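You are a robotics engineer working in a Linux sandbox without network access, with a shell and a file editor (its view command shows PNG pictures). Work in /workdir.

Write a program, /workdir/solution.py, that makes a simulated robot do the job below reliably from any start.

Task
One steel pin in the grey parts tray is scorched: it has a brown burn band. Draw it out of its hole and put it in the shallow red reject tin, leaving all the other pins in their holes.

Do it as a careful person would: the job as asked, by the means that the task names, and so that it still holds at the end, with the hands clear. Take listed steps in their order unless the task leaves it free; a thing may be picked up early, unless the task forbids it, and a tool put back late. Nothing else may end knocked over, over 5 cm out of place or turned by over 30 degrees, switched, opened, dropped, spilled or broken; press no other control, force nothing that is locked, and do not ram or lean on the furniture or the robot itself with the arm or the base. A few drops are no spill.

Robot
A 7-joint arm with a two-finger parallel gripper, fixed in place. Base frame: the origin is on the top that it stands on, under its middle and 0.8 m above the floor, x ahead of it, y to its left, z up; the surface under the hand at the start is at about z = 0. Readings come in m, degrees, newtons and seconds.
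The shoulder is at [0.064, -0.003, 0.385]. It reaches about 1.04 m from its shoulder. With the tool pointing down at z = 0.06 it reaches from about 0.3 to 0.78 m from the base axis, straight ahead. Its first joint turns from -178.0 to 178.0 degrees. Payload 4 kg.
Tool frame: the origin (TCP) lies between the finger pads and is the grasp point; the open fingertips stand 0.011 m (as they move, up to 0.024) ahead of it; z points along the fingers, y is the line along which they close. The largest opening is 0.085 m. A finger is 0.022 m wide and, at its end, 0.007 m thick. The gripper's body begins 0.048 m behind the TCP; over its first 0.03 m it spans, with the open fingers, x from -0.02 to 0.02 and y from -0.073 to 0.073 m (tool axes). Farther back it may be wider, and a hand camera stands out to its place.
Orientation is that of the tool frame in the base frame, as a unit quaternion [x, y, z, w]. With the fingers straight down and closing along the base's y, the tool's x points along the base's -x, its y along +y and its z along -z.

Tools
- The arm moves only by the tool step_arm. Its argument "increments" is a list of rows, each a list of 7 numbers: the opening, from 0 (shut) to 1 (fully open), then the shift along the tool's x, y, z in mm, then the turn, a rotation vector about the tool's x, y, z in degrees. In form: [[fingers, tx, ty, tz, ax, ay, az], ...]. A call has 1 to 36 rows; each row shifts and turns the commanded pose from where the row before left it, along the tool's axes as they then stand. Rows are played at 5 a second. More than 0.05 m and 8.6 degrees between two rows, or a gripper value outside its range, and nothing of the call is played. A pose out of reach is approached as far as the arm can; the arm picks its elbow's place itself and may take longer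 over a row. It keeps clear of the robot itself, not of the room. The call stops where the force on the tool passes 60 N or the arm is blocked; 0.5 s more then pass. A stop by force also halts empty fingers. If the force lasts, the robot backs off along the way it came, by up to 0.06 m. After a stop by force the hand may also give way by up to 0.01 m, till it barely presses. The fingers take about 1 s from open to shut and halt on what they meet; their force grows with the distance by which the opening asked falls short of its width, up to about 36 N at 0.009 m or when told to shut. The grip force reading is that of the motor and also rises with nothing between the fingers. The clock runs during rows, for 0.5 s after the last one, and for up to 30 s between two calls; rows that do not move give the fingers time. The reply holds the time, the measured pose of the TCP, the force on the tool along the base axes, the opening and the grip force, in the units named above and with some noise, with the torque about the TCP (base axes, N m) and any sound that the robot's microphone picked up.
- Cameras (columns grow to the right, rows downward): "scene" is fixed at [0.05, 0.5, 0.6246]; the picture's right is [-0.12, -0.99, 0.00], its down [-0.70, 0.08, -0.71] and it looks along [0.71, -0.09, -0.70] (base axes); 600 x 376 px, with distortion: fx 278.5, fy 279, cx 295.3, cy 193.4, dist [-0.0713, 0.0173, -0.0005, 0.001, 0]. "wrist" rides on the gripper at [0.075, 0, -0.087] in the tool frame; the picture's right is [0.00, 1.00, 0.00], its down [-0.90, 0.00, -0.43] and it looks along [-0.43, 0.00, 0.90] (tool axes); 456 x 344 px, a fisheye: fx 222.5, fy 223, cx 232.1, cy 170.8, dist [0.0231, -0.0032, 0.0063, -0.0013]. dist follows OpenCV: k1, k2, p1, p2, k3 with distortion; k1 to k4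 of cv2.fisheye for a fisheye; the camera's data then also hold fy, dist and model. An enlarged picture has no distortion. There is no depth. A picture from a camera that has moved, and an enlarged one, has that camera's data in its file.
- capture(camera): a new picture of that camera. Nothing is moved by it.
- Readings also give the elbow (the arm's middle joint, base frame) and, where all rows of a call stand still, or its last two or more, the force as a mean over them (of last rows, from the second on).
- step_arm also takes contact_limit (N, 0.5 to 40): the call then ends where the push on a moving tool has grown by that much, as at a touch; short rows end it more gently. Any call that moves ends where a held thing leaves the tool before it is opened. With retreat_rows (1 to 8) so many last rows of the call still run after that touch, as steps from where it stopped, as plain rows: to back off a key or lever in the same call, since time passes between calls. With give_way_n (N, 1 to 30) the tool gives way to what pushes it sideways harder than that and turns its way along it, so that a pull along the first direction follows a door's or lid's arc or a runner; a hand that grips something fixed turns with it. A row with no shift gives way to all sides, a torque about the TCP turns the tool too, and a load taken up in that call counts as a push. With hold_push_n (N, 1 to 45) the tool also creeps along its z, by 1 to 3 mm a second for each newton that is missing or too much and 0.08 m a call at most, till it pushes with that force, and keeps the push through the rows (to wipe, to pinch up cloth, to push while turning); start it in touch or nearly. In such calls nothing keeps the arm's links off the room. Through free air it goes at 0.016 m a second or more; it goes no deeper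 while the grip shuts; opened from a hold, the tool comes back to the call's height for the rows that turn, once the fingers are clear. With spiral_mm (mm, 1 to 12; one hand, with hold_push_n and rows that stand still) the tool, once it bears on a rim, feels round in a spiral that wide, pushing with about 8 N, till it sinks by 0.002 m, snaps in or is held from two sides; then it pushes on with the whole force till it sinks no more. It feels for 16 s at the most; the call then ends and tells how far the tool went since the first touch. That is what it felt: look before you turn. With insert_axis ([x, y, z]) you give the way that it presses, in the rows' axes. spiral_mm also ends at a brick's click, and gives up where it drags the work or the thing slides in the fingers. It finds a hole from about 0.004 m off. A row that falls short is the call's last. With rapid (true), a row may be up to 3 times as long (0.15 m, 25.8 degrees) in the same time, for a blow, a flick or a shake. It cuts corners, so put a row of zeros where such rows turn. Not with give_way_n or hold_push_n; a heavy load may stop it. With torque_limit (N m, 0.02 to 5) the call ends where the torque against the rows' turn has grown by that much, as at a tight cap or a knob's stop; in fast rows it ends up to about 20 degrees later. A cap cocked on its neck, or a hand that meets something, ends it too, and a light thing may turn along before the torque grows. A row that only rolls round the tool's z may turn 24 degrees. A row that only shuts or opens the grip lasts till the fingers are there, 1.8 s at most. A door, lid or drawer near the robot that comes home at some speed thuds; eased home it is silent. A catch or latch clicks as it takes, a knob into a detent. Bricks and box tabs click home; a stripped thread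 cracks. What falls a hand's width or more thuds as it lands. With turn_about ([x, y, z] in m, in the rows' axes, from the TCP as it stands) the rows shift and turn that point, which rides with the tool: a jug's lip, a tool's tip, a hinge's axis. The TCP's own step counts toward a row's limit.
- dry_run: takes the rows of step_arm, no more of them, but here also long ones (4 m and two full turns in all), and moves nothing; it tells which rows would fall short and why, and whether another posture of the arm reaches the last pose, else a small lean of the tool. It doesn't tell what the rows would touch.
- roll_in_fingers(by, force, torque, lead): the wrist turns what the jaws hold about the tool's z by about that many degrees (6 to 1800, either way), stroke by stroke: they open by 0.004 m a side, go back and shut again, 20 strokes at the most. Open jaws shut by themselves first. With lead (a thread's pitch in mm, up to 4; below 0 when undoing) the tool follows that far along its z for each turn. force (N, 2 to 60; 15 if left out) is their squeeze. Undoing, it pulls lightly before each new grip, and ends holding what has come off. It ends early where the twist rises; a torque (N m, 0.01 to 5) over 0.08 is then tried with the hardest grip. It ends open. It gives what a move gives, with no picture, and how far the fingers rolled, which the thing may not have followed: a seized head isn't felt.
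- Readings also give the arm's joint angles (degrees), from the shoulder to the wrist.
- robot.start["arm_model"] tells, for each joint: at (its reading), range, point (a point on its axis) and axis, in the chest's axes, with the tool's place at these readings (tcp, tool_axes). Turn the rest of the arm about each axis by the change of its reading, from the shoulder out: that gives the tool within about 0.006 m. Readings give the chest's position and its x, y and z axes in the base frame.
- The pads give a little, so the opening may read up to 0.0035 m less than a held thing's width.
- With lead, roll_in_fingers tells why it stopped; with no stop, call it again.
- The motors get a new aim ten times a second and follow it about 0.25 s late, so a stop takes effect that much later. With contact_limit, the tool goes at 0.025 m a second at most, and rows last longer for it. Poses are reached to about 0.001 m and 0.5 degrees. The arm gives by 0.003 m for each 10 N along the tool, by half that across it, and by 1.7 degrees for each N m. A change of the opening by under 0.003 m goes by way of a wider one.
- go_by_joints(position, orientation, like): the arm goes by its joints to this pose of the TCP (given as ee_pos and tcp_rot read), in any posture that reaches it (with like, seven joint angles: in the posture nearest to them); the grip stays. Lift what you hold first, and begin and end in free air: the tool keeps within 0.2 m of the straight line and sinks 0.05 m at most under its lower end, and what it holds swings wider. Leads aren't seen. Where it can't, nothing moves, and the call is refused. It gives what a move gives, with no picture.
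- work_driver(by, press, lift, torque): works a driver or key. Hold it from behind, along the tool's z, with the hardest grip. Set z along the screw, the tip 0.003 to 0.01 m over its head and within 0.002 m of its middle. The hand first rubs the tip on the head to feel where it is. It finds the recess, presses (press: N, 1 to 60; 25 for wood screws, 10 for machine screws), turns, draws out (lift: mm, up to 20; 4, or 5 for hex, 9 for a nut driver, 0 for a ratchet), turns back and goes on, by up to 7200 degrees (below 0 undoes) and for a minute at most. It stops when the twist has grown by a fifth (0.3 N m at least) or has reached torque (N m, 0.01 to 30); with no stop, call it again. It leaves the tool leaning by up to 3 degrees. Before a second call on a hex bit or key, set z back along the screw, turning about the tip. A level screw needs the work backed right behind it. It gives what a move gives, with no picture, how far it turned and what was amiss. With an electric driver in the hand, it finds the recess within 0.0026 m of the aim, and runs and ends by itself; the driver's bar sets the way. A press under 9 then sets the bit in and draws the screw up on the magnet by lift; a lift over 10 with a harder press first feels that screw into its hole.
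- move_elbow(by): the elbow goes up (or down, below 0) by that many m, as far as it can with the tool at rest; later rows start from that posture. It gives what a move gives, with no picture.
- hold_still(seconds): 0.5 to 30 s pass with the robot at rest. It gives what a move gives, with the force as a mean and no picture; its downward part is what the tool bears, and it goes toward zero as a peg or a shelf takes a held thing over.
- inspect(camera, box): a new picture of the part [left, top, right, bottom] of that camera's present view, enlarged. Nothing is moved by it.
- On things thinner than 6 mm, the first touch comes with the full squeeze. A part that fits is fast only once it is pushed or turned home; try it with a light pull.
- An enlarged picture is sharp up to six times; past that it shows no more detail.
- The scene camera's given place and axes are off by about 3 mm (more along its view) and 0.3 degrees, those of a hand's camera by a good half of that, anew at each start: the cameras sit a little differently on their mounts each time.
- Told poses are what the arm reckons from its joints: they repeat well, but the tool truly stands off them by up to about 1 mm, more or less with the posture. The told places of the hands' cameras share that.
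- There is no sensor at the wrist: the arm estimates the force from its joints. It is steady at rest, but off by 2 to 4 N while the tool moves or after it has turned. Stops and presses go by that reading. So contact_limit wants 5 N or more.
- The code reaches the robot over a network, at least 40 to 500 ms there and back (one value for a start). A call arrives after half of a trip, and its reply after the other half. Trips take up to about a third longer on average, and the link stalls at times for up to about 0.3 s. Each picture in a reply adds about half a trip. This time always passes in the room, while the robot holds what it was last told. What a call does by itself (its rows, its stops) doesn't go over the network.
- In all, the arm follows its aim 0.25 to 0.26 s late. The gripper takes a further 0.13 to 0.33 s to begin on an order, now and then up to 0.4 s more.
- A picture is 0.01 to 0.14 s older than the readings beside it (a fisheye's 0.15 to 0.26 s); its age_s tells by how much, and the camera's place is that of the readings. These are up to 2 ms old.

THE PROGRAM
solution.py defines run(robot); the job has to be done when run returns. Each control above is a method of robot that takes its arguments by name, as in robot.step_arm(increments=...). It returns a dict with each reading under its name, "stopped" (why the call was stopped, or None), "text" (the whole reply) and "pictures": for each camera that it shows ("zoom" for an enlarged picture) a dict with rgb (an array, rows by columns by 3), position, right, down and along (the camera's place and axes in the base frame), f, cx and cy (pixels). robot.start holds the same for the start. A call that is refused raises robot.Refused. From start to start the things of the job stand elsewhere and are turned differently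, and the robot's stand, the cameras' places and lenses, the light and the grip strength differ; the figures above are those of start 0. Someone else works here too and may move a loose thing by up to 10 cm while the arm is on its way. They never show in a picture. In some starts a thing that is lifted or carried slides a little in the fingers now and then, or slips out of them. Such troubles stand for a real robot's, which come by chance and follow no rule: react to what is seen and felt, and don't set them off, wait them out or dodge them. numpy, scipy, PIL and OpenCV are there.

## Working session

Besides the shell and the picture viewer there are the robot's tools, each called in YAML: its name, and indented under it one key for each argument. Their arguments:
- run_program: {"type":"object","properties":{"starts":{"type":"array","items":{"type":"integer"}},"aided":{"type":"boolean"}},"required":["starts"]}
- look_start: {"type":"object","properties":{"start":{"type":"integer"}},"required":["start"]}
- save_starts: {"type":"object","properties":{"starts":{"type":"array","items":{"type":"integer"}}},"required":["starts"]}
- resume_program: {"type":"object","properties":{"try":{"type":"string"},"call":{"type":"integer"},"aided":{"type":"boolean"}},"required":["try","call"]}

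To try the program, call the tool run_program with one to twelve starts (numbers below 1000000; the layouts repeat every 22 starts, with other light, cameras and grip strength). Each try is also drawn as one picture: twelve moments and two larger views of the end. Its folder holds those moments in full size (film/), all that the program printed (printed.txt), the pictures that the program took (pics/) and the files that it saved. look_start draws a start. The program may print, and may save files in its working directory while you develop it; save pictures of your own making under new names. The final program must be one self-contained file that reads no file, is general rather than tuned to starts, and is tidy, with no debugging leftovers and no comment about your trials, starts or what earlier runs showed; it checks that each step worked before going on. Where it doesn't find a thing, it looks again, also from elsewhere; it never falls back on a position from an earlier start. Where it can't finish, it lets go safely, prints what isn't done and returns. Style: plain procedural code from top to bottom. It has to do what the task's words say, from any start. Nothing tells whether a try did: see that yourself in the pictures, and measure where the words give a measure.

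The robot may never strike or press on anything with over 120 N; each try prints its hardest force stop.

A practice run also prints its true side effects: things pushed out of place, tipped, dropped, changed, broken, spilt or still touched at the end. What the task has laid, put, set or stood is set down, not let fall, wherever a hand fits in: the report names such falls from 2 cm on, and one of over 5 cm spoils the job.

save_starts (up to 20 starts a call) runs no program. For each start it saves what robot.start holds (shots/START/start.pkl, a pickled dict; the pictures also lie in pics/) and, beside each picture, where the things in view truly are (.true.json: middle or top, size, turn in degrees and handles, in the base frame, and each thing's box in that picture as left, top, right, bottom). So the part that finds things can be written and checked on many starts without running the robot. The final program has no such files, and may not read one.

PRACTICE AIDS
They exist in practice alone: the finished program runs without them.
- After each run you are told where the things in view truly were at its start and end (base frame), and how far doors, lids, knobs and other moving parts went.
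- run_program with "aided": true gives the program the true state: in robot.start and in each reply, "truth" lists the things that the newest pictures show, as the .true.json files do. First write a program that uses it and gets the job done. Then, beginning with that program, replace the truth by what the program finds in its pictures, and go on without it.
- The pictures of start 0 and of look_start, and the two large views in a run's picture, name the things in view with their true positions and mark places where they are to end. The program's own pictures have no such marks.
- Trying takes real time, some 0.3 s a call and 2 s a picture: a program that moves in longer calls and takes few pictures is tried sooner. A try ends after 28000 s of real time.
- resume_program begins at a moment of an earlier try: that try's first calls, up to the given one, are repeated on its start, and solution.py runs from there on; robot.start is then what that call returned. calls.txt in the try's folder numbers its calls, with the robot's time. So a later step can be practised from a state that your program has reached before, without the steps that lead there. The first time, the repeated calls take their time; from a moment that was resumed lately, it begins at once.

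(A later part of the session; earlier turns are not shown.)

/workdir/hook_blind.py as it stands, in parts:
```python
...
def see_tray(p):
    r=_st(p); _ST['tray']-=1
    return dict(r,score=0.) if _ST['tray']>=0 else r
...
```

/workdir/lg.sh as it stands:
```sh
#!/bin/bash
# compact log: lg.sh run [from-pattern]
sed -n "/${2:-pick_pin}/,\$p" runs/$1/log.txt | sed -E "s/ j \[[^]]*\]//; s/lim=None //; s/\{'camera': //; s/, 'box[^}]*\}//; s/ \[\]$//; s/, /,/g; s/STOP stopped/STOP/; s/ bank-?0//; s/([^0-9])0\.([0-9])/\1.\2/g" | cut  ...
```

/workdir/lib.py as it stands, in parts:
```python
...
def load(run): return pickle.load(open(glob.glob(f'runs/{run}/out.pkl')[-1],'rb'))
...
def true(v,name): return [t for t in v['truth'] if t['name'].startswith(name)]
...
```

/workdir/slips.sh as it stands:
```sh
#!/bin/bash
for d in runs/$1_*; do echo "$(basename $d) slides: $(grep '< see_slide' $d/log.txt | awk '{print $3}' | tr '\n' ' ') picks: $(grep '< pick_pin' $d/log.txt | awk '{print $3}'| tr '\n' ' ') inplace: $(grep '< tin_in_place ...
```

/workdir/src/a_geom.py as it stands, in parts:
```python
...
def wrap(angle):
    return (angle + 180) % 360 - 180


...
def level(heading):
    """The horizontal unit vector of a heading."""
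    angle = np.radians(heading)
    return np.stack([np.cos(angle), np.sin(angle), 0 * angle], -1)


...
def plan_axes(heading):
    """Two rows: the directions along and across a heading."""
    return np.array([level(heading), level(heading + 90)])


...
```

run_program:
  starts: [500,501,502,503,504,505,506,507,508,509,510]

```text
start 500: the program ran to its end; ended at 77 s after 42 calls; force stops 0; side effects: none; picture: runs/021_start500/film.png
truly, at the start (base frame, m): scorched pin middle [0.501, 0.614, 0.056], turned 57.0 degrees; reject tin middle [0.195, 0.692, 0.018], turned 90.0 degrees; pin rack middle [0.23, 0.315, 0.013], turned 0.0 degrees; steel pin middle [0.521, 0.614, 0.056], turned 94.0 degrees; steel pin middle [0.541, 0.615, 0.056], turned 131.0 degrees; steel pin middle [0.5, 0.646, 0.056], turned 47.0 degrees; steel pin middle [0.562, 0.615, 0.056], turned 168.0 degrees; parts tray middle [0.618, 0.553, 0.02], turned 1.0 degrees; steel pin middle [0.521, 0.646, 0.056], turned 84.0 degrees; steel pin middle [0.582, 0.615, 0.056], turned -155.0 degrees; steel pin middle [0.541, 0.647, 0.056], turned 121.0 degrees; steel pin middle [0.602, 0.616, 0.056], turned -118.0 degrees; steel pin middle [0.561, 0.647, 0.056], turned 158.0 degrees; steel pin middle [0.5, 0.678, 0.056], turned 37.0 degrees; steel pin middle [0.52, 0.678, 0.056], turned 74.0 degrees; steel pin middle [0.581, 0.647, 0.056], turned -165.0 degrees
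truly, at the end (base frame, m): scorched pin middle [0.184, 0.676, 0.01], turned 38.0 degrees; reject tin middle [0.195, 0.692, 0.018], turned 90.0 degrees; broken pin stub middle [0.185, 0.653, 0.01], turned 104.0 degrees; broken pin stub middle [0.209, 0.669, 0.01], turned 73.0 degrees; broken pin stub middle [0.188, 0.706, 0.01], turned 96.0 degrees; broken pin stub middle [0.206, 0.73, 0.01], turned 81.0 degrees; pin rack middle [0.23, 0.315, 0.013], turned 0.0 degrees; steel pin middle [0.5, 0.646, 0.056], turned 47.0 degrees; steel pin middle [0.5, 0.678, 0.056], turned 37.0 degrees; steel pin middle [0.521, 0.614, 0.056], turned 94.0 degrees; steel pin middle [0.521, 0.646, 0.056], turned 84.0 degrees; steel pin middle [0.52, 0.678, 0.056], turned 74.0 degrees; steel pin middle [0.541, 0.615, 0.056], turned 131.0 degrees; steel pin middle [0.541, 0.647, 0.056], turned 121.0 degrees; steel pin middle [0.54, 0.678, 0.056], turned 111.0 degrees; steel pin middle [0.562, 0.615, 0.056], turned 168.0 degrees
Done: the scorched pin lies in the reject tin.

start 501: the program ran to its end; ended at 77 s after 42 calls; force stops 0; side effects: none; picture: runs/021_start501/film.png
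truly, at the start (base frame, m): scorched pin middle [0.501, 0.614, 0.056], turned 57.0 degrees; reject tin middle [0.148, 0.605, 0.018], turned -69.0 degrees; pin rack middle [0.23, 0.315, 0.013], turned 0.0 degrees; steel pin middle [0.521, 0.614, 0.056], turned 94.0 degrees; steel pin middle [0.541, 0.615, 0.056], turned 131.0 degrees; parts tray middle [0.618, 0.553, 0.02], turned 1.0 degrees; steel pin middle [0.562, 0.615, 0.056], turned 168.0 degrees; steel pin middle [0.5, 0.646, 0.056], turned 47.0 degrees; steel pin middle [0.582, 0.615, 0.056], turned -155.0 degrees; steel pin middle [0.521, 0.646, 0.056], turned 84.0 degrees; steel pin middle [0.541, 0.647, 0.056], turned 121.0 degrees; steel pin middle [0.602, 0.616, 0.056], turned -118.0 degrees; steel pin middle [0.561, 0.647, 0.056], turned 158.0 degrees; steel pin middle [0.623, 0.616, 0.056], turned -81.0 degrees; steel pin middle [0.5, 0.678, 0.056], turned 37.0 degrees; steel pin middle [0.581, 0.647, 0.056], turned -165.0 degrees
truly, at the end (base frame, m): scorched pin middle [0.149, 0.596, 0.018], turned 15.0 degrees; reject tin middle [0.148, 0.605, 0.018], turned -69.0 degrees; broken pin stub middle [0.151, 0.566, 0.01], turned -78.0 degrees; broken pin stub middle [0.165, 0.591, 0.01], turned -59.0 degrees; broken pin stub middle [0.134, 0.619, 0.01], turned -89.0 degrees; broken pin stub middle [0.144, 0.645, 0.01], turned -55.0 degrees; pin rack middle [0.23, 0.315, 0.013], turned 0.0 degrees; steel pin middle [0.5, 0.646, 0.056], turned 47.0 degrees; steel pin middle [0.521, 0.614, 0.056], turned 94.0 degrees; steel pin middle [0.5, 0.678, 0.056], turned 37.0 degrees; steel pin middle [0.521, 0.646, 0.056], turned 84.0 degrees; steel pin middle [0.541, 0.615, 0.056], turned 131.0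 degrees; steel pin middle [0.52, 0.678, 0.056], turned 74.0 degrees; steel pin middle [0.541, 0.647, 0.056], turned 121.0 degrees; steel pin middle [0.54, 0.678, 0.056], turned 111.0 degrees; steel pin middle [0.562, 0.615, 0.056], turned 168.0 degrees
Done: the scorched pin lies in the reject tin.

start 502: the program ran to its end; ended at 76 s after 41 calls; force stops 0; side effects: none; picture: runs/021_start502/film.png
truly, at the start (base frame, m): scorched pin middle [0.501, 0.614, 0.056], turned 57.0 degrees; reject tin middle [0.325, 0.617, 0.018], turned -90.0 degrees; pin rack middle [0.23, 0.315, 0.013], turned 0.0 degrees; broken pin stub middle [0.314, 0.579, 0.01], turned -99.0 degrees; broken pin stub middle [0.332, 0.603, 0.01], turned -84.0 degrees; broken pin stub middle [0.317, 0.635, 0.01], turned -110.0 degrees; broken pin stub middle [0.335, 0.656, 0.01], turned -76.0 degrees
truly, at the end (base frame, m): scorched pin middle [0.317, 0.607, 0.02], turned 49.0 degrees; reject tin middle [0.325, 0.617, 0.018], turned -90.0 degrees; broken pin stub middle [0.313, 0.577, 0.01], turned -98.0 degrees; broken pin stub middle [0.335, 0.602, 0.01], turned -91.0 degrees; broken pin stub middle [0.317, 0.635, 0.01], turned -110.0 degrees; broken pin stub middle [0.335, 0.656, 0.01], turned -76.0 degrees; steel pin middle [0.5, 0.646, 0.056], turned 48.0 degrees; steel pin middle [0.521, 0.614, 0.056], turned 94.0 degrees; steel pin middle [0.521, 0.646, 0.056], turned 84.0 degrees; steel pin middle [0.5, 0.678, 0.056], turned 37.0 degrees; steel pin middle [0.541, 0.615, 0.056], turned 131.0 degrees; steel pin middle [0.52, 0.678, 0.056], turned 74.0 degrees; steel pin middle [0.541, 0.647, 0.056], turned 121.0 degrees; steel pin middle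 [0.562, 0.615, 0.056], turned 168.0 degrees; pin rack middle [0.23, 0.315, 0.013], turned 0.0 degrees; steel pin middle [0.54, 0.678, 0.056], turned 111.0 degrees
Done: the scorched pin lies in the reject tin.

start 503: the program ran to its end; ended at 85 s after 43 calls; force stops 0; side effects: none; picture: runs/021_start503/film.png
truly, at the start (base frame, m): scorched pin middle [0.614, -0.551, 0.056], turned -33.0 degrees; reject tin middle [0.614, -0.315, 0.018], turned -146.0 degrees; pin rack middle [0.315, -0.28, 0.013], turned -90.0 degrees
truly, at the end (base frame, m): scorched pin middle [0.593, -0.313, 0.01], turned -10.0 degrees; reject tin middle [0.614, -0.315, 0.018], turned -146.0 degrees; broken pin stub middle [0.652, -0.302, 0.01], turned -132.0 degrees; broken pin stub middle [0.609, -0.332, 0.01], turned -138.0 degrees; broken pin stub middle [0.625, -0.299, 0.01], turned -166.0 degrees; broken pin stub middle [0.575, -0.328, 0.01], turned -156.0 degrees; steel pin middle [0.678, -0.55, 0.056], turned -53.0 degrees; steel pin middle [0.646, -0.55, 0.056], turned -43.0 degrees; steel pin middle [0.678, -0.57, 0.056], turned -16.0 degrees; steel pin middle [0.646, -0.571, 0.056], turned -6.0 degrees; steel pin middle [0.614, -0.571, 0.056], turned 4.0 degrees; steel pin middle [0.678, -0.59, 0.056], turned 21.0 degrees; steel pin middle [0.646, -0.591, 0.056], turned 31.0 degrees; steel pin middle [0.615, -0.592, 0.056], turned 41.0 degrees; steel pin middle [0.679, -0.611, 0.056], turned 58.0 degrees; steel pin middle [0.647, -0.611, 0.056], turned 68.0 degrees
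Done: the scorched pin lies in the reject tin.

start 504: the program ran to its end; ended at 152 s after 74 calls; force stops 0; side effects: none; picture: runs/021_start504/film.png
truly, at the start (base frame, m): scorched pin middle [0.614, -0.551, 0.056], turned -33.0 degrees; reject tin middle [0.529, -0.21, 0.018], turned 103.0 degrees; reset button middle [0.133, 0.155, 0.375], slid to -0.0 (shut 0.0, open 0.004); cell lamp switch middle [0.128, 0.155, 0.27], turned to 35.0 degrees (shut -35.0, open 35.0); emergency stop button middle [0.114, 0.197, 0.19], slid to 0.0 (shut 0.0, open 0.008); broken pin stub middle [0.531, -0.171, 0.01], turned 94.0 degrees; broken pin stub middle [0.519, -0.198, 0.01], turned 109.0 degrees
truly, at the end (base frame, m): scorched pin middle [0.516, -0.211, 0.02], turned 16.0 degrees; reject tin middle [0.529, -0.21, 0.018], turned 103.0 degrees; broken pin stub middle [0.541, -0.227, 0.01], turned 85.0 degrees; broken pin stub middle [0.528, -0.25, 0.01], turned 117.0 degrees; broken pin stub middle [0.525, -0.214, 0.01], turned -70.0 degrees; broken pin stub middle [0.531, -0.171, 0.01], turned 94.0 degrees; pin rack middle [0.315, -0.28, 0.013], turned -90.0 degrees; steel pin middle [0.646, -0.55, 0.056], turned -43.0 degrees; steel pin middle [0.678, -0.55, 0.056], turned -53.0 degrees; steel pin middle [0.614, -0.571, 0.056], turned 4.0 degrees; steel pin middle [0.646, -0.571, 0.056], turned -6.0 degrees; steel pin middle [0.678, -0.57, 0.056], turned -16.0 degrees; steel pin middle [0.615, -0.591, 0.056], turned 41.0 degrees; steel pin middle [0.647, -0.591, 0.056], turned 31.0 degrees; steel pin middle [0.678, -0.59, 0.056], turned 21.0 degrees; steel pin middle [0.615, -0.612, 0.056], turned 78.0 degrees
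truly, parts that move: reset button slides from 0 (shut) to 4 (open) mm: -0 at the start, -0 to -0 on the way, -0 at the end; cell lamp switch turns from -35 (shut) to 35 (open) degrees: 35 at the start, 35 to 35 on the way, 35 at the end; emergency stop button slides from 0 (shut) to 8 (open) mm: 0 at the start, 0 to 0 on the way, 0 at the end
Done: the scorched pin lies in the reject tin.

start 505: the program ran to its end; ended at 84 s after 42 calls; force stops 0; side effects: none; picture: runs/021_start505/film.png
truly, at the start (base frame, m): scorched pin middle [0.501, 0.614, 0.056], turned 57.0 degrees; reject tin middle [0.176, 0.588, 0.018], turned -133.0 degrees; pin rack middle [0.23, 0.315, 0.013], turned 0.0 degrees; broken pin stub middle [0.171, 0.573, 0.01], turned -127.0 degrees; broken pin stub middle [0.142, 0.568, 0.01], turned -142.0 degrees; broken pin stub middle [0.21, 0.609, 0.01], turned -119.0 degrees; broken pin stub middle [0.183, 0.607, 0.01], turned -153.0 degrees
truly, at the end (base frame, m): scorched pin middle [0.166, 0.591, 0.01], turned 89.0 degrees; reject tin middle [0.176, 0.588, 0.018], turned -133.0 degrees; broken pin stub middle [0.21, 0.609, 0.01], turned -119.0 degrees; broken pin stub middle [0.183, 0.607, 0.01], turned -153.0 degrees; broken pin stub middle [0.168, 0.566, 0.01], turned -117.0 degrees; broken pin stub middle [0.142, 0.568, 0.01], turned -142.0 degrees; steel pin middle [0.5, 0.646, 0.056], turned 47.0 degrees; steel pin middle [0.5, 0.678, 0.056], turned 37.0 degrees; steel pin middle [0.521, 0.614, 0.056], turned 94.0 degrees; steel pin middle [0.541, 0.615, 0.056], turned 131.0 degrees; steel pin middle [0.562, 0.615, 0.056], turned 168.0 degrees; pin rack middle [0.23, 0.315, 0.013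], turned 0.0 degrees; steel pin middle [0.582, 0.615, 0.056], turned -155.0 degrees; steel pin middle [0.602, 0.616, 0.056], turned -118.0 degrees; steel pin middle [0.623, 0.616, 0.056], turned -81.0 degrees; parts tray middle [0.619, 0.552, 0.02], turned 1.0 degrees
Done: the scorched pin lies in the reject tin.

start 506: the program ran to its end; ended at 81 s after 45 calls; force stops 0; side effects: none; picture: runs/021_start506/film.png
truly, at the start (base frame, m): scorched pin middle [0.501, 0.614, 0.056], turned 57.0 degrees; reject tin middle [0.314, 0.505, 0.018], turned 26.0 degrees; pin rack middle [0.23, 0.315, 0.013], turned 0.0 degrees; broken pin stub middle [0.353, 0.512, 0.01], turned 17.0 degrees; parts tray middle [0.618, 0.553, 0.02], turned 1.0 degrees; broken pin stub middle [0.301, 0.49, 0.01], turned 6.0 degrees; broken pin stub middle [0.324, 0.517, 0.01], turned 32.0 degrees; broken pin stub middle [0.275, 0.497, 0.01], turned 40.0 degrees; steel pin middle [0.521, 0.614, 0.056], turned 94.0 degrees; steel pin middle [0.541, 0.615, 0.056], turned 131.0 degrees; steel pin middle [0.562, 0.615, 0.056], turned 168.0 degrees; steel pin middle [0.582, 0.615, 0.056], turned -155.0 degrees
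truly, at the end (base frame, m): scorched pin middle [0.325, 0.497, 0.01], turned 50.0 degrees; reject tin middle [0.314, 0.505, 0.018], turned 26.0 degrees; broken pin stub middle [0.301, 0.49, 0.01], turned 6.0 degrees; broken pin stub middle [0.353, 0.512, 0.01], turned 17.0 degrees; broken pin stub middle [0.275, 0.497, 0.01], turned 40.0 degrees; broken pin stub middle [0.324, 0.518, 0.01], turned 34.0 degrees; pin rack middle [0.23, 0.315, 0.013], turned 0.0 degrees; steel pin middle [0.521, 0.614, 0.056], turned 94.0 degrees; steel pin middle [0.5, 0.646, 0.056], turned 47.0 degrees; steel pin middle [0.541, 0.615, 0.056], turned 131.0 degrees; steel pin middle [0.521, 0.646, 0.056], turned 84.0 degrees; steel pin middle [0.562, 0.615, 0.056], turned 168.0 degrees; steel pin middle [0.541, 0.647, 0.056], turned 121.0 degrees; steel pin middle [0.5, 0.678, 0.056], turned 37.0 degrees; steel pin middle [0.582, 0.615, 0.056], turned -155.0 degrees; parts tray middle [0.618, 0.553, 0.02], turned 1.0 degrees
Done: the scorched pin lies in the reject tin.

start 507: the program ran to its end; ended at 94 s after 43 calls; force stops 0; side effects: none; picture: runs/021_start507/film.png
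truly, at the start (base frame, m): scorched pin middle [0.614, -0.551, 0.056], turned -33.0 degrees; reject tin middle [0.607, -0.304, 0.018], turned -67.0 degrees; pin rack middle [0.315, -0.28, 0.013], turned -90.0 degrees
truly, at the end (base frame, m): scorched pin middle [0.61, -0.309, 0.01], turned -52.0 degrees; reject tin middle [0.607, -0.304, 0.018], turned -67.0 degrees; broken pin stub middle [0.62, -0.32, 0.01], turned -59.0 degrees; broken pin stub middle [0.612, -0.343, 0.01], turned -76.0 degrees; broken pin stub middle [0.593, -0.29, 0.01], turned -87.0 degrees; broken pin stub middle [0.601, -0.265, 0.01], turned -53.0 degrees; steel pin middle [0.678, -0.55, 0.056], turned -53.0 degrees; steel pin middle [0.646, -0.55, 0.056], turned -43.0 degrees; steel pin middle [0.678, -0.57, 0.056], turned -16.0 degrees; steel pin middle [0.646, -0.571, 0.056], turned -6.0 degrees; steel pin middle [0.614, -0.571, 0.056], turned 4.0 degrees; steel pin middle [0.678, -0.59, 0.056], turned 21.0 degrees; steel pin middle [0.646, -0.591, 0.056], turned 31.0 degrees; steel pin middle [0.615, -0.592, 0.056], turned 41.0 degrees; steel pin middle [0.679, -0.611, 0.056], turned 58.0 degrees; steel pin middle [0.647, -0.611, 0.056], turned 68.0 degrees
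Done: the scorched pin lies in the reject tin.

start 508: the program ran to its end; ended at 90 s after 43 calls; force stops 0; side effects: none; picture: runs/021_start508/film.png
truly, at the start (base frame, m): scorched pin middle [0.501, 0.614, 0.056], turned 57.0 degrees; reject tin middle [0.314, 0.515, 0.018], turned 98.0 degrees
truly, at the end (base frame, m): scorched pin middle [0.307, 0.497, 0.01], turned 56.0 degrees; reject tin middle [0.314, 0.515, 0.018], turned 98.0 degrees; broken pin stub middle [0.32, 0.554, 0.01], turned 89.0 degrees; broken pin stub middle [0.305, 0.528, 0.01], turned 104.0 degrees; broken pin stub middle [0.327, 0.502, 0.01], turned 71.0 degrees; broken pin stub middle [0.309, 0.475, 0.01], turned 112.0 degrees; steel pin middle [0.521, 0.614, 0.056], turned 94.0 degrees; steel pin middle [0.521, 0.646, 0.056], turned 84.0 degrees; steel pin middle [0.541, 0.615, 0.056], turned 131.0 degrees; steel pin middle [0.541, 0.647, 0.056], turned 121.0 degrees; steel pin middle [0.562, 0.615, 0.056], turned 168.0 degrees; steel pin middle [0.561, 0.647, 0.056], turned 158.0 degrees; steel pin middle [0.582, 0.615, 0.056], turned -155.0 degrees; steel pin middle [0.581, 0.647, 0.056], turned -165.0 degrees; steel pin middle [0.602, 0.616, 0.056], turned -118.0 degrees; steel pin middle [0.602, 0.648, 0.056], turned -128.0 degrees
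Done: the scorched pin lies in the reject tin.

start 509: the program ran to its end; ended at 94 s after 42 calls; force stops 0; side effects: none; picture: runs/021_start509/film.png
truly, at the start (base frame, m): scorched pin middle [0.614, -0.551, 0.056], turned -33.0 degrees; reject tin middle [0.58, -0.296, 0.018], turned 88.0 degrees; pin rack middle [0.315, -0.28, 0.013], turned -90.0 degrees; broken pin stub middle [0.574, -0.282, 0.01], turned 94.0 degrees; broken pin stub middle [0.587, -0.315, 0.01], turned 68.0 degrees; broken pin stub middle [0.592, -0.259, 0.01], turned 79.0 degrees
truly, at the end (base frame, m): scorched pin middle [0.585, -0.289, 0.01], turned -60.0 degrees; reject tin middle [0.58, -0.296, 0.018], turned 88.0 degrees; broken pin stub middle [0.569, -0.334, 0.01], turned 102.0 degrees; broken pin stub middle [0.572, -0.278, 0.01], turned 96.0 degrees; broken pin stub middle [0.587, -0.315, 0.01], turned 68.0 degrees; broken pin stub middle [0.592, -0.259, 0.01], turned 79.0 degrees; pin rack middle [0.315, -0.28, 0.013], turned -90.0 degrees; steel pin middle [0.646, -0.55, 0.056], turned -43.0 degrees; steel pin middle [0.614, -0.571, 0.056], turned 4.0 degrees; steel pin middle [0.678, -0.55, 0.056], turned -53.0 degrees; steel pin middle [0.646, -0.571, 0.056], turned -6.0 degrees; steel pin middle [0.615, -0.592, 0.056], turned 41.0 degrees; steel pin middle [0.678, -0.57, 0.056], turned -16.0 degrees; steel pin middle [0.646, -0.591, 0.056], turned 31.0 degrees; steel pin middle [0.615, -0.612, 0.056], turned 78.0 degrees; steel pin middle [0.678, -0.59, 0.056], turned 21.0 degrees
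Done: the scorched pin lies in the reject tin.

start 510: the program ran to its end; ended at 28 s after 14 calls; force stops 0; side effects: none; picture: runs/021_start510/film.png
truly, at the start (base frame, m): scorched pin middle [0.451, 0.614, 0.056], turned 57.0 degrees; reject tin middle [0.185, 0.595, 0.018], turned -17.0 degrees; broken pin stub middle [0.165, 0.593, 0.01], turned -37.0 degrees; broken pin stub middle [0.151, 0.616, 0.01], turned -3.0 degrees; pin rack middle [0.18, 0.315, 0.013], turned 0.0 degrees; broken pin stub middle [0.201, 0.597, 0.01], turned -11.0 degrees; broken pin stub middle [0.218, 0.573, 0.01], turned -26.0 degrees
truly, at the end (base frame, m): scorched pin middle [0.451, 0.614, 0.056], turned 57.0 degrees; reject tin middle [0.185, 0.595, 0.018], turned -17.0 degrees; pin rack middle [0.18, 0.315, 0.013], turned 0.0 degrees; broken pin stub middle [0.218, 0.573, 0.01], turned -26.0 degrees; broken pin stub middle [0.165, 0.593, 0.01], turned -37.0 degrees; broken pin stub middle [0.201, 0.597, 0.01], turned -11.0 degrees; broken pin stub middle [0.151, 0.616, 0.01], turned -3.0 degrees
Not done: the scorched pin wasn't seen to end in the reject tin; the parts tray couldn't be measured.
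```

```bash
cd /workdir && ./lg.sh 021_start510 . ; ls runs/021_start510/pics; ./slips.sh 021
```

```text
  #1 inspect 'wrist'
< see_camera_offset .0003
< see_tray {score=.1871 centre=[.15,.272,.0] heading=.0000}
< see_tray {score=.1304 centre=[.436,.61,.0] heading=1.0000}
< see_tin {centre=[.1839,.5992,.0] heading=162.8973 misfit=.0021}
< see_tin {centre=[.1824,.5925,.0] heading=161.9395 misfit=.0005}
> measure_tray ()
  #2 t=8.7 rows=10 [.0894,.2705,.2323] R(h-10 lean-0) F [.6,2.5,1.9] op .0851 .0  
  #3 t=9.5 rows=1 [.0899,.2699,.2248] R(h-10 lean0) F [1.9,.2,1.4] op .0851 .1  
  #4 capture 'wrist'}
< see_tray {score=.0637 centre=[.44,-.252,.0] heading=-55.5000}
  #5 t=13.2 rows=1 [.0898,.2701,.2334] R(h-10 lean0) F [1.0,.3,-.1] op .0851 .1  
  #6 t=14.2 rows=2 [.1156,.266,.2422] R(h-10 lean-9) F [-.2,.9,1.7] op .0851 .0  
  #7 capture 'wrist'}
< see_tray {score=.0733 centre=[.256,.112,.0] heading=91.0000}
  #8 t=18.1 rows=2 [.1146,.2662,.2624] R(h-10 lean-8) F [2.0,.2,.6] op .0851 .1  
  #9 t=19.2 rows=2 [.1119,.2667,.2812] R(h-10 lean-9) F [1.5,.2,2.1] op .0851 .0  
  #10 capture 'wrist'}
< see_tray {score=.0652 centre=[.238,.068,.0] heading=-55.5000}
  #11 t=23.5 rows=4 [.0941,.2714,.2249] R(h-0 lean0) F [3.2,.9,1.6] op .0851 .1  
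  #12 t=24.6 rows=2 [.0941,.2723,.2057] R(h0 lean-0) F [.7,1.1,.7] op .0851 .1  
  #13 capture 'wrist'}
< see_tray {score=.0706 centre=[.274,.132,.0] heading=90.0000}
> withdraw ()
  #14 t=28.0 rows=1 [.0941,.2722,.206] R(h-0 lean0) F [.0,.5,1.3] op .0851 .0  
cpu 15.101248187
000_scene.json
000_scene.png
000_wrist.json
000_wrist.png
001_zoom.json
001_zoom.png
005_wrist.json
005_wrist.png
009_wrist.json
009_wrist.png
012_wrist.json
012_wrist.png
017_wrist.json
017_wrist.png
021_start500 slides: -0.0020  picks: True  inplace: True  tri: 73 53  tray: 75 42 52  reach: 0 
021_start501 slides: -0.0010  picks: True  inplace: True  tri: 66 61  tray: 68 43 55  reach: 0 
021_start502 slides: -0.0030  picks: True  inplace: True  tri: 70 65  tray: 18 28 54  reach: 0 
021_start503 slides: -0.0010  picks: True  inplace: True  tri: 72 61  tray: 67 19 42  reach: 0 
021_start504 slides: -0.0140 0.0000  picks: False True  inplace: True True  tri: 70 73 66  tray: 07 18 45 59 57  reach: 0 
021_start505 slides: 0.0000  picks: True  inplace: True  tri: 73 57  tray: 33 27 48  reach: 0 
021_start506 slides: -0.0140 0.0000  picks: True  inplace: True True  tri: 65 70  tray: 62 41 49  reach: 0 
021_start507 slides: -0.0010  picks: True  inplace: True  tri: 71 70  tray: 14 22 52  reach: 0 
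021_start508 slides: -0.0020  picks: True  inplace: True  tri: 67 77  tray: 17 48 56  reach: 0 
021_start509 slides: 0.0000  picks: True  inplace: True  tri: 65 70  tray: 48 41 52  reach: 0 
021_start510 slides:  picks:  inplace:  tri:  tray: 18 13 06 07 06 07  reach: 0 
```

View /workdir/runs/021_start510/film.png

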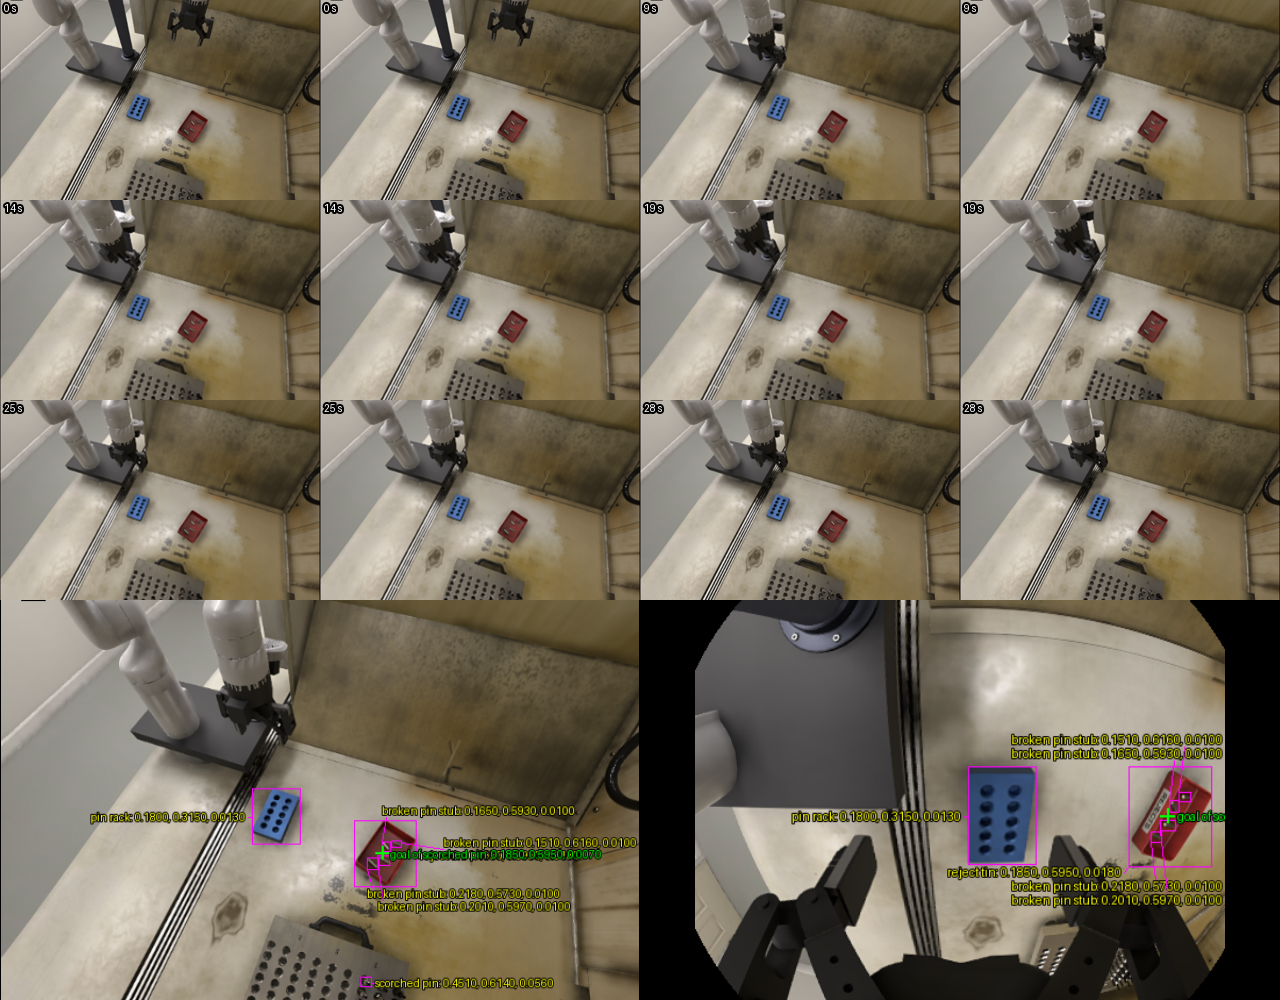

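```bash
cd /workdir && cat lib.py; cat tt.py; ls shots | wc -l; nproc; python -c "
from PIL import Image
a=Image.open('runs/021_start510/pics/000_scene.png').convert('RGB'); b=Image.open('runs/021_start510/pics/000_wrist.png').convert('RGB')
im=Image.new('RGB',(a.width+b.width,max(a.height,b.height))); im.paste(a,(0,0)); im.paste(b,(a.width,0)); im.save('/tmp/v.png')"
```

```text
import glob,time,pickle,sys,json,re
from PIL import Image
exec(''.join(open(f).read() for f in sorted(glob.glob('src/*.py'))))
def load(run): return pickle.load(open(glob.glob(f'runs/{run}/out.pkl')[-1],'rb'))
def rpose(v): return pose({'now':v['r']})
def true(v,name): return [t for t in v['truth'] if t['name'].startswith(name)]
def draw(p,r,text='',size=300,half=0.04):
    uv=project(p,r['band'][None])[0]; w=half*p['f']/np.linalg.norm(r['band']-p['position']); k=size/2/w
    M=np.array([[k,0,size/2-k*uv[0]],[0,k,size/2-k*uv[1]]])
    im=cv2.warpAffine(p['rgb'],M,(size,size),flags=cv2.INTER_CUBIC)
    s=unit(np.cross(r['axis'],r['band']-p['position']))
    pr=[(PIN_FOOT,.006),(-.0065,.006),(-.0065,-.006),(-.0065,.006),(.0065,.006),(.0115,.0025),(.0295,.0025)]
    pts=np.array([r['band']+t*r['axis']+q*s for t,q in pr]+[r['band']+t*r['axis']-q*s for t,q in pr[::-1]])
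    cv2.polylines(im,[np.int32((project(p,pts)-uv)*k+size/2)],True,(0,255,0),1)
    cv2.putText(im,text,(3,14),0,0.45,(0,255,255),1)
    return im
def sheet(ims,nc,size=300):
    ims=[cv2.resize(i if i.ndim==3 else np.uint8(np.clip(i,0,1)*255)[...,None].repeat(3,2),(size,size)) for i in ims]
    ims+=[0*ims[0]]*(-len(ims)%nc)
    Image.fromarray(np.vstack([np.hstack(ims[i:i+nc]) for i in range(0,len(ims),nc)])).save('pics/a.png')
def topview(p,pts): return np.stack([sample(p,p['rgb'][...,c],pts) for c in range(3)],-1)
def keys_before(run,what):
    L=open(glob.glob(f'runs/{run}/log.txt')[-1]).read().split('\n'); out=[]; k=None
    for l in L:
        m=re.match(r'  #(\d+) (capture|inspect)',l)
        if m: k=f'{int(m[1]):02d}'
        if l.startswith(what): out.append(k)
    return out
import pickle,json,glob,time,sys
exec(open('src/a_geom.py').read()+open('src/b_see.py').read())
def true_tray(s):
    T={t['name']:t for c in('scene','wrist') for t in json.load(open(f'shots/{s}/pics/000_{c}.true.json'))['things']}
    pin=np.array(T['scorched pin']['centre'] if 'scorched pin' in T else [.501,.614,0])*FLAT
    h=1 if pin[1]>0 else -89
    return pin+0.1117*level(h)-0.064*level(h+90),h,T['reject tin']
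def rep(p,s,tray=True):
    c,h,tin=true_tray(s); o=''
    if tray:
        t=see_tray(p); e=(t['centre']-c)@plan_axes(h).T*1000
        o=f"tray {t['score']:.2f} {e[0]:5.0f} {e[1]:5.0f} {wrap(t['heading']-h):5.1f}"
    n=see_tin(p,0*UP,1.0,0.002)
    if n: e=(n['centre']-tin['centre'])*1000; o+=f" tin {n['misfit']*1000:3.0f} {e[0]:4.0f} {e[1]:4.0f} {wrap(2*(n['heading']-tin['yaw']))/2:3.0f}"
    else: o+=' tin none             '
    return o
if __name__=='__main__':
  t0=time.time()
  for s in range(22):
    d=pickle.load(open(f'shots/{s}/start.pkl','rb')); l=[rep(d['pictures'][c],s) for c in('scene','wrist')]
    f=glob.glob(f'runs/00[568]_start{s}/out.pkl')
    if f:
        o=pickle.load(open(f[-1],'rb')); l.append(rep(o['over']['pic'],s)[:28])
        for k in('tin','tin2'):
            if k in o: l.append(rep(o[k]['pic'],s,False))
    print(f'{s:2d}',' |'.join(l).replace('tray ','').replace('tin ','T'))
  print(time.time()-t0)
22
2
```

View /tmp/v.png

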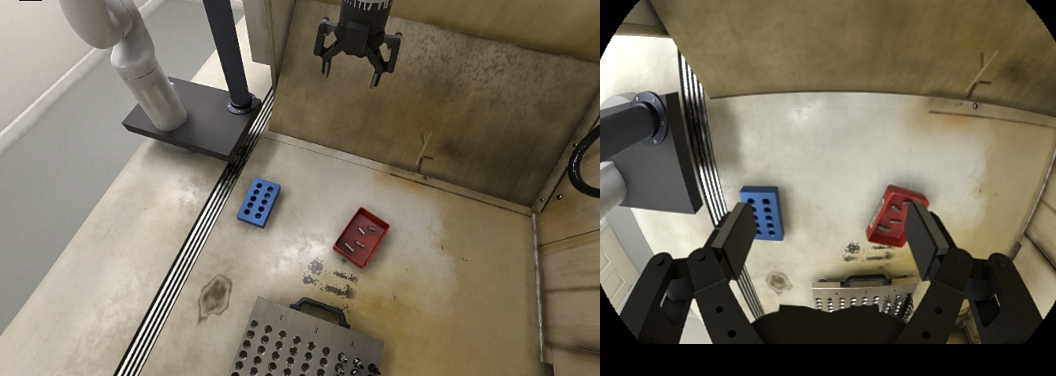

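save_starts:
  starts: [510,1000,1001,1002,1003,1004,1005,1006,1007,1008,1009,1010,1011,1012,1013,1014,1015,1016,1017,1018]

```text
shots/510: start.pkl, pics/000_scene.true.json, pics/000_wrist.true.json
shots/1000: start.pkl, pics/000_scene.true.json, pics/000_wrist.true.json
shots/1001: start.pkl, pics/000_scene.true.json, pics/000_wrist.true.json
shots/1002: start.pkl, pics/000_scene.true.json, pics/000_wrist.true.json
shots/1003: start.pkl, pics/000_scene.true.json, pics/000_wrist.true.json
shots/1004: start.pkl, pics/000_scene.true.json, pics/000_wrist.true.json
shots/1005: start.pkl, pics/000_scene.true.json, pics/000_wrist.true.json
shots/1006: start.pkl, pics/000_scene.true.json, pics/000_wrist.true.json
shots/1007: start.pkl, pics/000_scene.true.json, pics/000_wrist.true.json
shots/1008: start.pkl, pics/000_scene.true.json, pics/000_wrist.true.json
shots/1009: start.pkl, pics/000_scene.true.json, pics/000_wrist.true.json
shots/1010: start.pkl, pics/000_scene.true.json, pics/000_wrist.true.json
shots/1011: start.pkl, pics/000_scene.true.json, pics/000_wrist.true.json
shots/1012: start.pkl, pics/000_scene.true.json, pics/000_wrist.true.json
shots/1013: start.pkl, pics/000_scene.true.json, pics/000_wrist.true.json
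shots/1014: start.pkl, pics/000_scene.true.json, pics/000_wrist.true.json
shots/1015: start.pkl, pics/000_scene.true.json, pics/000_wrist.true.json
shots/1016: start.pkl, pics/000_scene.true.json, pics/000_wrist.true.json
shots/1017: start.pkl, pics/000_scene.true.json, pics/000_wrist.true.json
shots/1018: start.pkl, pics/000_scene.true.json, pics/000_wrist.true.json
```

save_starts:
  starts: [1019,1020,1021,1022,1023,1024,1025,1026,1027,1028,1029,1030,1031,1032,1033,1034,1035,1036,1037,1038]

```text
shots/1019: start.pkl, pics/000_scene.true.json, pics/000_wrist.true.json
shots/1020: start.pkl, pics/000_scene.true.json, pics/000_wrist.true.json
shots/1021: start.pkl, pics/000_scene.true.json, pics/000_wrist.true.json
shots/1022: start.pkl, pics/000_scene.true.json, pics/000_wrist.true.json
shots/1023: start.pkl, pics/000_scene.true.json, pics/000_wrist.true.json
shots/1024: start.pkl, pics/000_scene.true.json, pics/000_wrist.true.json
shots/1025: start.pkl, pics/000_scene.true.json, pics/000_wrist.true.json
shots/1026: start.pkl, pics/000_scene.true.json, pics/000_wrist.true.json
shots/1027: start.pkl, pics/000_scene.true.json, pics/000_wrist.true.json
shots/1028: start.pkl, pics/000_scene.true.json, pics/000_wrist.true.json
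shots/1029: start.pkl, pics/000_scene.true.json, pics/000_wrist.true.json
shots/1030: start.pkl, pics/000_scene.true.json, pics/000_wrist.true.json
shots/1031: start.pkl, pics/000_scene.true.json, pics/000_wrist.true.json
shots/1032: start.pkl, pics/000_scene.true.json, pics/000_wrist.true.json
shots/1033: start.pkl, pics/000_scene.true.json, pics/000_wrist.true.json
shots/1034: start.pkl, pics/000_scene.true.json, pics/000_wrist.true.json
shots/1035: start.pkl, pics/000_scene.true.json, pics/000_wrist.true.json
shots/1036: start.pkl, pics/000_scene.true.json, pics/000_wrist.true.json
shots/1037: start.pkl, pics/000_scene.true.json, pics/000_wrist.true.json
shots/1038: start.pkl, pics/000_scene.true.json, pics/000_wrist.true.json
```

save_starts:
  starts: [1039,1040,1041,1042,1043,1044,1045,1046,1047,1048,1049,1050,1051,1052,1053,1054,1055,1056,1057,1058]

```text
shots/1039: start.pkl, pics/000_scene.true.json, pics/000_wrist.true.json
shots/1040: start.pkl, pics/000_scene.true.json, pics/000_wrist.true.json
shots/1041: start.pkl, pics/000_scene.true.json, pics/000_wrist.true.json
shots/1042: start.pkl, pics/000_scene.true.json, pics/000_wrist.true.json
shots/1043: start.pkl, pics/000_scene.true.json, pics/000_wrist.true.json
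shots/1044: start.pkl, pics/000_scene.true.json, pics/000_wrist.true.json
shots/1045: start.pkl, pics/000_scene.true.json, pics/000_wrist.true.json
shots/1046: start.pkl, pics/000_scene.true.json, pics/000_wrist.true.json
shots/1047: start.pkl, pics/000_scene.true.json, pics/000_wrist.true.json
shots/1048: start.pkl, pics/000_scene.true.json, pics/000_wrist.true.json
shots/1049: start.pkl, pics/000_scene.true.json, pics/000_wrist.true.json
shots/1050: start.pkl, pics/000_scene.true.json, pics/000_wrist.true.json
shots/1051: start.pkl, pics/000_scene.true.json, pics/000_wrist.true.json
shots/1052: start.pkl, pics/000_scene.true.json, pics/000_wrist.true.json
shots/1053: start.pkl, pics/000_scene.true.json, pics/000_wrist.true.json
shots/1054: start.pkl, pics/000_scene.true.json, pics/000_wrist.true.json
shots/1055: start.pkl, pics/000_scene.true.json, pics/000_wrist.true.json
shots/1056: start.pkl, pics/000_scene.true.json, pics/000_wrist.true.json
shots/1057: start.pkl, pics/000_scene.true.json, pics/000_wrist.true.json
shots/1058: start.pkl, pics/000_scene.true.json, pics/000_wrist.true.json
```

save_starts:
  starts: [1059,1060,1061,1062,1063,1064,1065,1066,1067,1068,1069,1070,1071,1072,1073,1074,1075,1076,1077,1078]

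```text
shots/1059: start.pkl, pics/000_scene.true.json, pics/000_wrist.true.json
shots/1060: start.pkl, pics/000_scene.true.json, pics/000_wrist.true.json
shots/1061: start.pkl, pics/000_scene.true.json, pics/000_wrist.true.json
shots/1062: start.pkl, pics/000_scene.true.json, pics/000_wrist.true.json
shots/1063: start.pkl, pics/000_scene.true.json, pics/000_wrist.true.json
shots/1064: start.pkl, pics/000_scene.true.json, pics/000_wrist.true.json
shots/1065: start.pkl, pics/000_scene.true.json, pics/000_wrist.true.json
shots/1066: start.pkl, pics/000_scene.true.json, pics/000_wrist.true.json
shots/1067: start.pkl, pics/000_scene.true.json, pics/000_wrist.true.json
shots/1068: start.pkl, pics/000_scene.true.json, pics/000_wrist.true.json
shots/1069: start.pkl, pics/000_scene.true.json, pics/000_wrist.true.json
shots/1070: start.pkl, pics/000_scene.true.json, pics/000_wrist.true.json
shots/1071: start.pkl, pics/000_scene.true.json, pics/000_wrist.true.json
shots/1072: start.pkl, pics/000_scene.true.json, pics/000_wrist.true.json
shots/1073: start.pkl, pics/000_scene.true.json, pics/000_wrist.true.json
shots/1074: start.pkl, pics/000_scene.true.json, pics/000_wrist.true.json
shots/1075: start.pkl, pics/000_scene.true.json, pics/000_wrist.true.json
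shots/1076: start.pkl, pics/000_scene.true.json, pics/000_wrist.true.json
shots/1077: start.pkl, pics/000_scene.true.json, pics/000_wrist.true.json
shots/1078: start.pkl, pics/000_scene.true.json, pics/000_wrist.true.json
```

```bash
cd /workdir && cat > ts.py <<'E'
# survey statistics over all start pictures
from lib import *
import os
from multiprocessing import Pool
cv2.setNumThreads(1)
def layouts():
    L={}
    for d in glob.glob('shots/*'):
        s=int(d.split('/')[1])
        T={t['name']:t for c in('scene','wrist') for t in json.load(open(f'{d}/pics/000_{c}.true.json'))['things']}
        if 'scorched pin' in T: L.setdefault(s%22,set()).add(tuple(np.round(T['scorched pin']['centre'][:2],2)))
    return L
L=layouts()
def truth(s):
    pin=np.array([*list(L[s%22])[0],0]) if s%22 in L else np.array([.501,.614,0])
    h=1 if pin[1]>0 else -89
    return pin+0.1117*level(h)-0.064*level(h+90),h
def items():
    I={int(d.split('/')[1]):d+'/start.pkl' for d in glob.glob('shots/*')}
    for f in glob.glob('runs/*/out.pkl'):
        s=int(re.search(r'start(\d+)',f)[1])
        if s not in I and int(f[5:8])>8: I[s]=f
    return sorted(I.items())
def pics_of(f):
    d=pickle.load(open(f,'rb'))
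    return d['pictures'] if 'pictures' in d else {c:d[c]['pic'] for c in('scene','wrist')}
def one(it):
    s,f=it; P=pics_of(f); c,h=truth(s); out=[]
    for k in('scene','wrist'):
        t=see_tray(P[k]); e=(t['centre']-c)@plan_axes(h).T
        out.append((t['score'],*e,wrap(t['heading']-h)))
    return s,np.array(out)
if __name__=='__main__':
    print({k:v for k,v in L.items() if len(v)>1},[k for k in range(22) if k not in L])
    R=Pool(2).map(one,items()); pickle.dump(R,open('ts.pkl','wb'))
    A=np.array([r for s,r in R]); S=np.array([s for s,r in R])
    err=np.hypot(A[...,1],A[...,2]); good=(err<0.06)&(abs(A[...,3])<5); near=~good&(err<0.2)&(abs(A[...,3])<5); bad=~good&~near
    print(len(S))
    for k in(0,1):
        for n,m in(('good',good),('near',near),('bad',bad)):
            v=A[m[:,k],k,0]; print(k,n,len(v),np.round(np.percentile(v,[0,5,25,50,90,100]),2) if len(v) else '')
    b=A[...,0].argmax(1); i=np.arange(len(S))
    for j in np.argsort(A[i,b,0]):
        if A[j,b[j],0]<0.25 or not good[j,b[j]]: print(S[j],S[j]%22,np.round(A[j],2).tolist())
E
time python ts.py
```

```text
{} []
154
0 good 113 [0.16 0.23 0.42 0.58 0.79 0.91]
0 near 25 [0.06 0.1  0.16 0.2  0.35 0.51]
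0 bad 16 [0.06 0.07 0.07 0.08 0.18 0.2 ]
1 good 96 [0.12 0.18 0.28 0.32 0.49 0.6 ]
1 near 40 [0.07 0.09 0.11 0.15 0.23 0.39]
1 bad 18 [0.05 0.06 0.07 0.07 0.08 0.09]
1064 8 [[0.06, -1.04, -0.06, 176.0], [0.08, -0.46, -0.3, -2.5]]
1069 13 [[0.07, -0.45, -0.31, 2.0], [0.09, -0.1, 0.06, -2.5]]
1042 8 [[0.08, -0.38, -0.27, -3.0], [0.09, -0.17, 0.0, 0.5]]
1013 1 [[0.09, -0.09, 0.07, -2.0], [0.08, -0.28, 0.38, 47.5]]
1036 2 [[0.11, -0.09, 0.04, -0.5], [0.11, -0.13, -0.0, 0.0]]
400 4 [[0.12, -0.37, -0.27, -3.0], [0.07, -0.13, 0.04, -1.5]]
1015 3 [[0.12, -0.3, -0.24, -1.0], [0.11, -0.11, 0.0, -0.5]]
1006 16 [[0.07, -0.44, -0.3, -3.5], [0.14, -0.11, -0.0, 0.0]]
407 11 [[0.17, -0.44, -0.28, -1.0], [0.1, -0.09, -0.0, 0.0]]
311 3 [[0.18, -0.14, 0.01, -1.0], [0.12, -0.08, -0.03, -2.0]]
504 20 [[0.08, -1.18, -0.42, 178.0], [0.19, -0.08, 0.03, -1.0]]
510 4 [[0.19, -0.42, -0.27, -1.0], [0.13, -0.13, 0.06, 0.0]]
1033 21 [[0.2, -0.44, -0.3, -1.0], [0.08, -0.48, -0.3, -1.5]]
1020 8 [[0.09, -0.43, -0.3, -1.5], [0.21, -0.11, 0.01, 0.0]]
1022 10 [[0.21, -0.08, 0.01, 0.0], [0.08, -0.45, -0.3, 0.5]]
1076 20 [[0.08, -0.41, -0.31, -1.0], [0.22, 0.01, -0.0, 0.0]]
507 1 [[0.14, -0.12, -0.02, -1.0], [0.22, 0.0, -0.03, -0.5]]
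1003 13 [[0.08, -0.44, -0.3, -1.5], [0.22, -0.01, 0.0, -0.5]]
1063 7 [[0.2, -0.0, -0.0, -0.5], [0.22, -0.1, 0.01, 0.0]]
2 2 [[0.16, -0.13, 0.0, 0.5], [0.23, -0.0, -0.0, -1.0]]
1075 19 [[0.23, -0.08, -0.03, 0.0], [0.15, -0.0, -0.0, -0.5]]
1030 18 [[0.24, 0.02, 0.01, -0.5], [0.07, -0.65, -0.4, 88.0]]
1054 20 [[0.18, -0.12, 0.0, -1.0], [0.24, -0.0, 0.0, -1.0]]
401 5 [[0.24, -0.08, -0.03, 0.0], [0.23, -0.0, -0.0, -0.5]]
21 21 [[0.24, -0.01, 0.01, -0.5], [0.07, -0.24, -0.06, 97.0]]
13 13 [[0.25, -0.08, 0.0, 0.0], [0.25, -0.01, -0.0, -1.0]]
209 11 [[0.25, 0.01, -0.06, 0.5], [0.25, -0.01, -0.07, 0.0]]
1051 17 [[0.28, -0.08, 0.01, 0.0], [0.28, -0.0, 0.0, -0.5]]
1005 15 [[0.33, -0.0, 0.06, 0.0], [0.12, -0.1, 0.0, -1.0]]
1040 6 [[0.34, -0.08, 0.0, 0.0], [0.22, -0.06, 0.0, -0.5]]
111 1 [[0.35, -0.01, 0.06, 0.0], [0.24, -0.0, 0.03, -1.5]]
1061 5 [[0.35, -0.08, 0.0, 0.0], [0.34, 0.01, -0.0, -0.5]]
1029 17 [[0.51, -0.0, -0.06, 0.0], [0.15, -0.06, 0.0, -0.5]]
real	6m45.674s
user	12m50.632s
sys	0m3.561s
```

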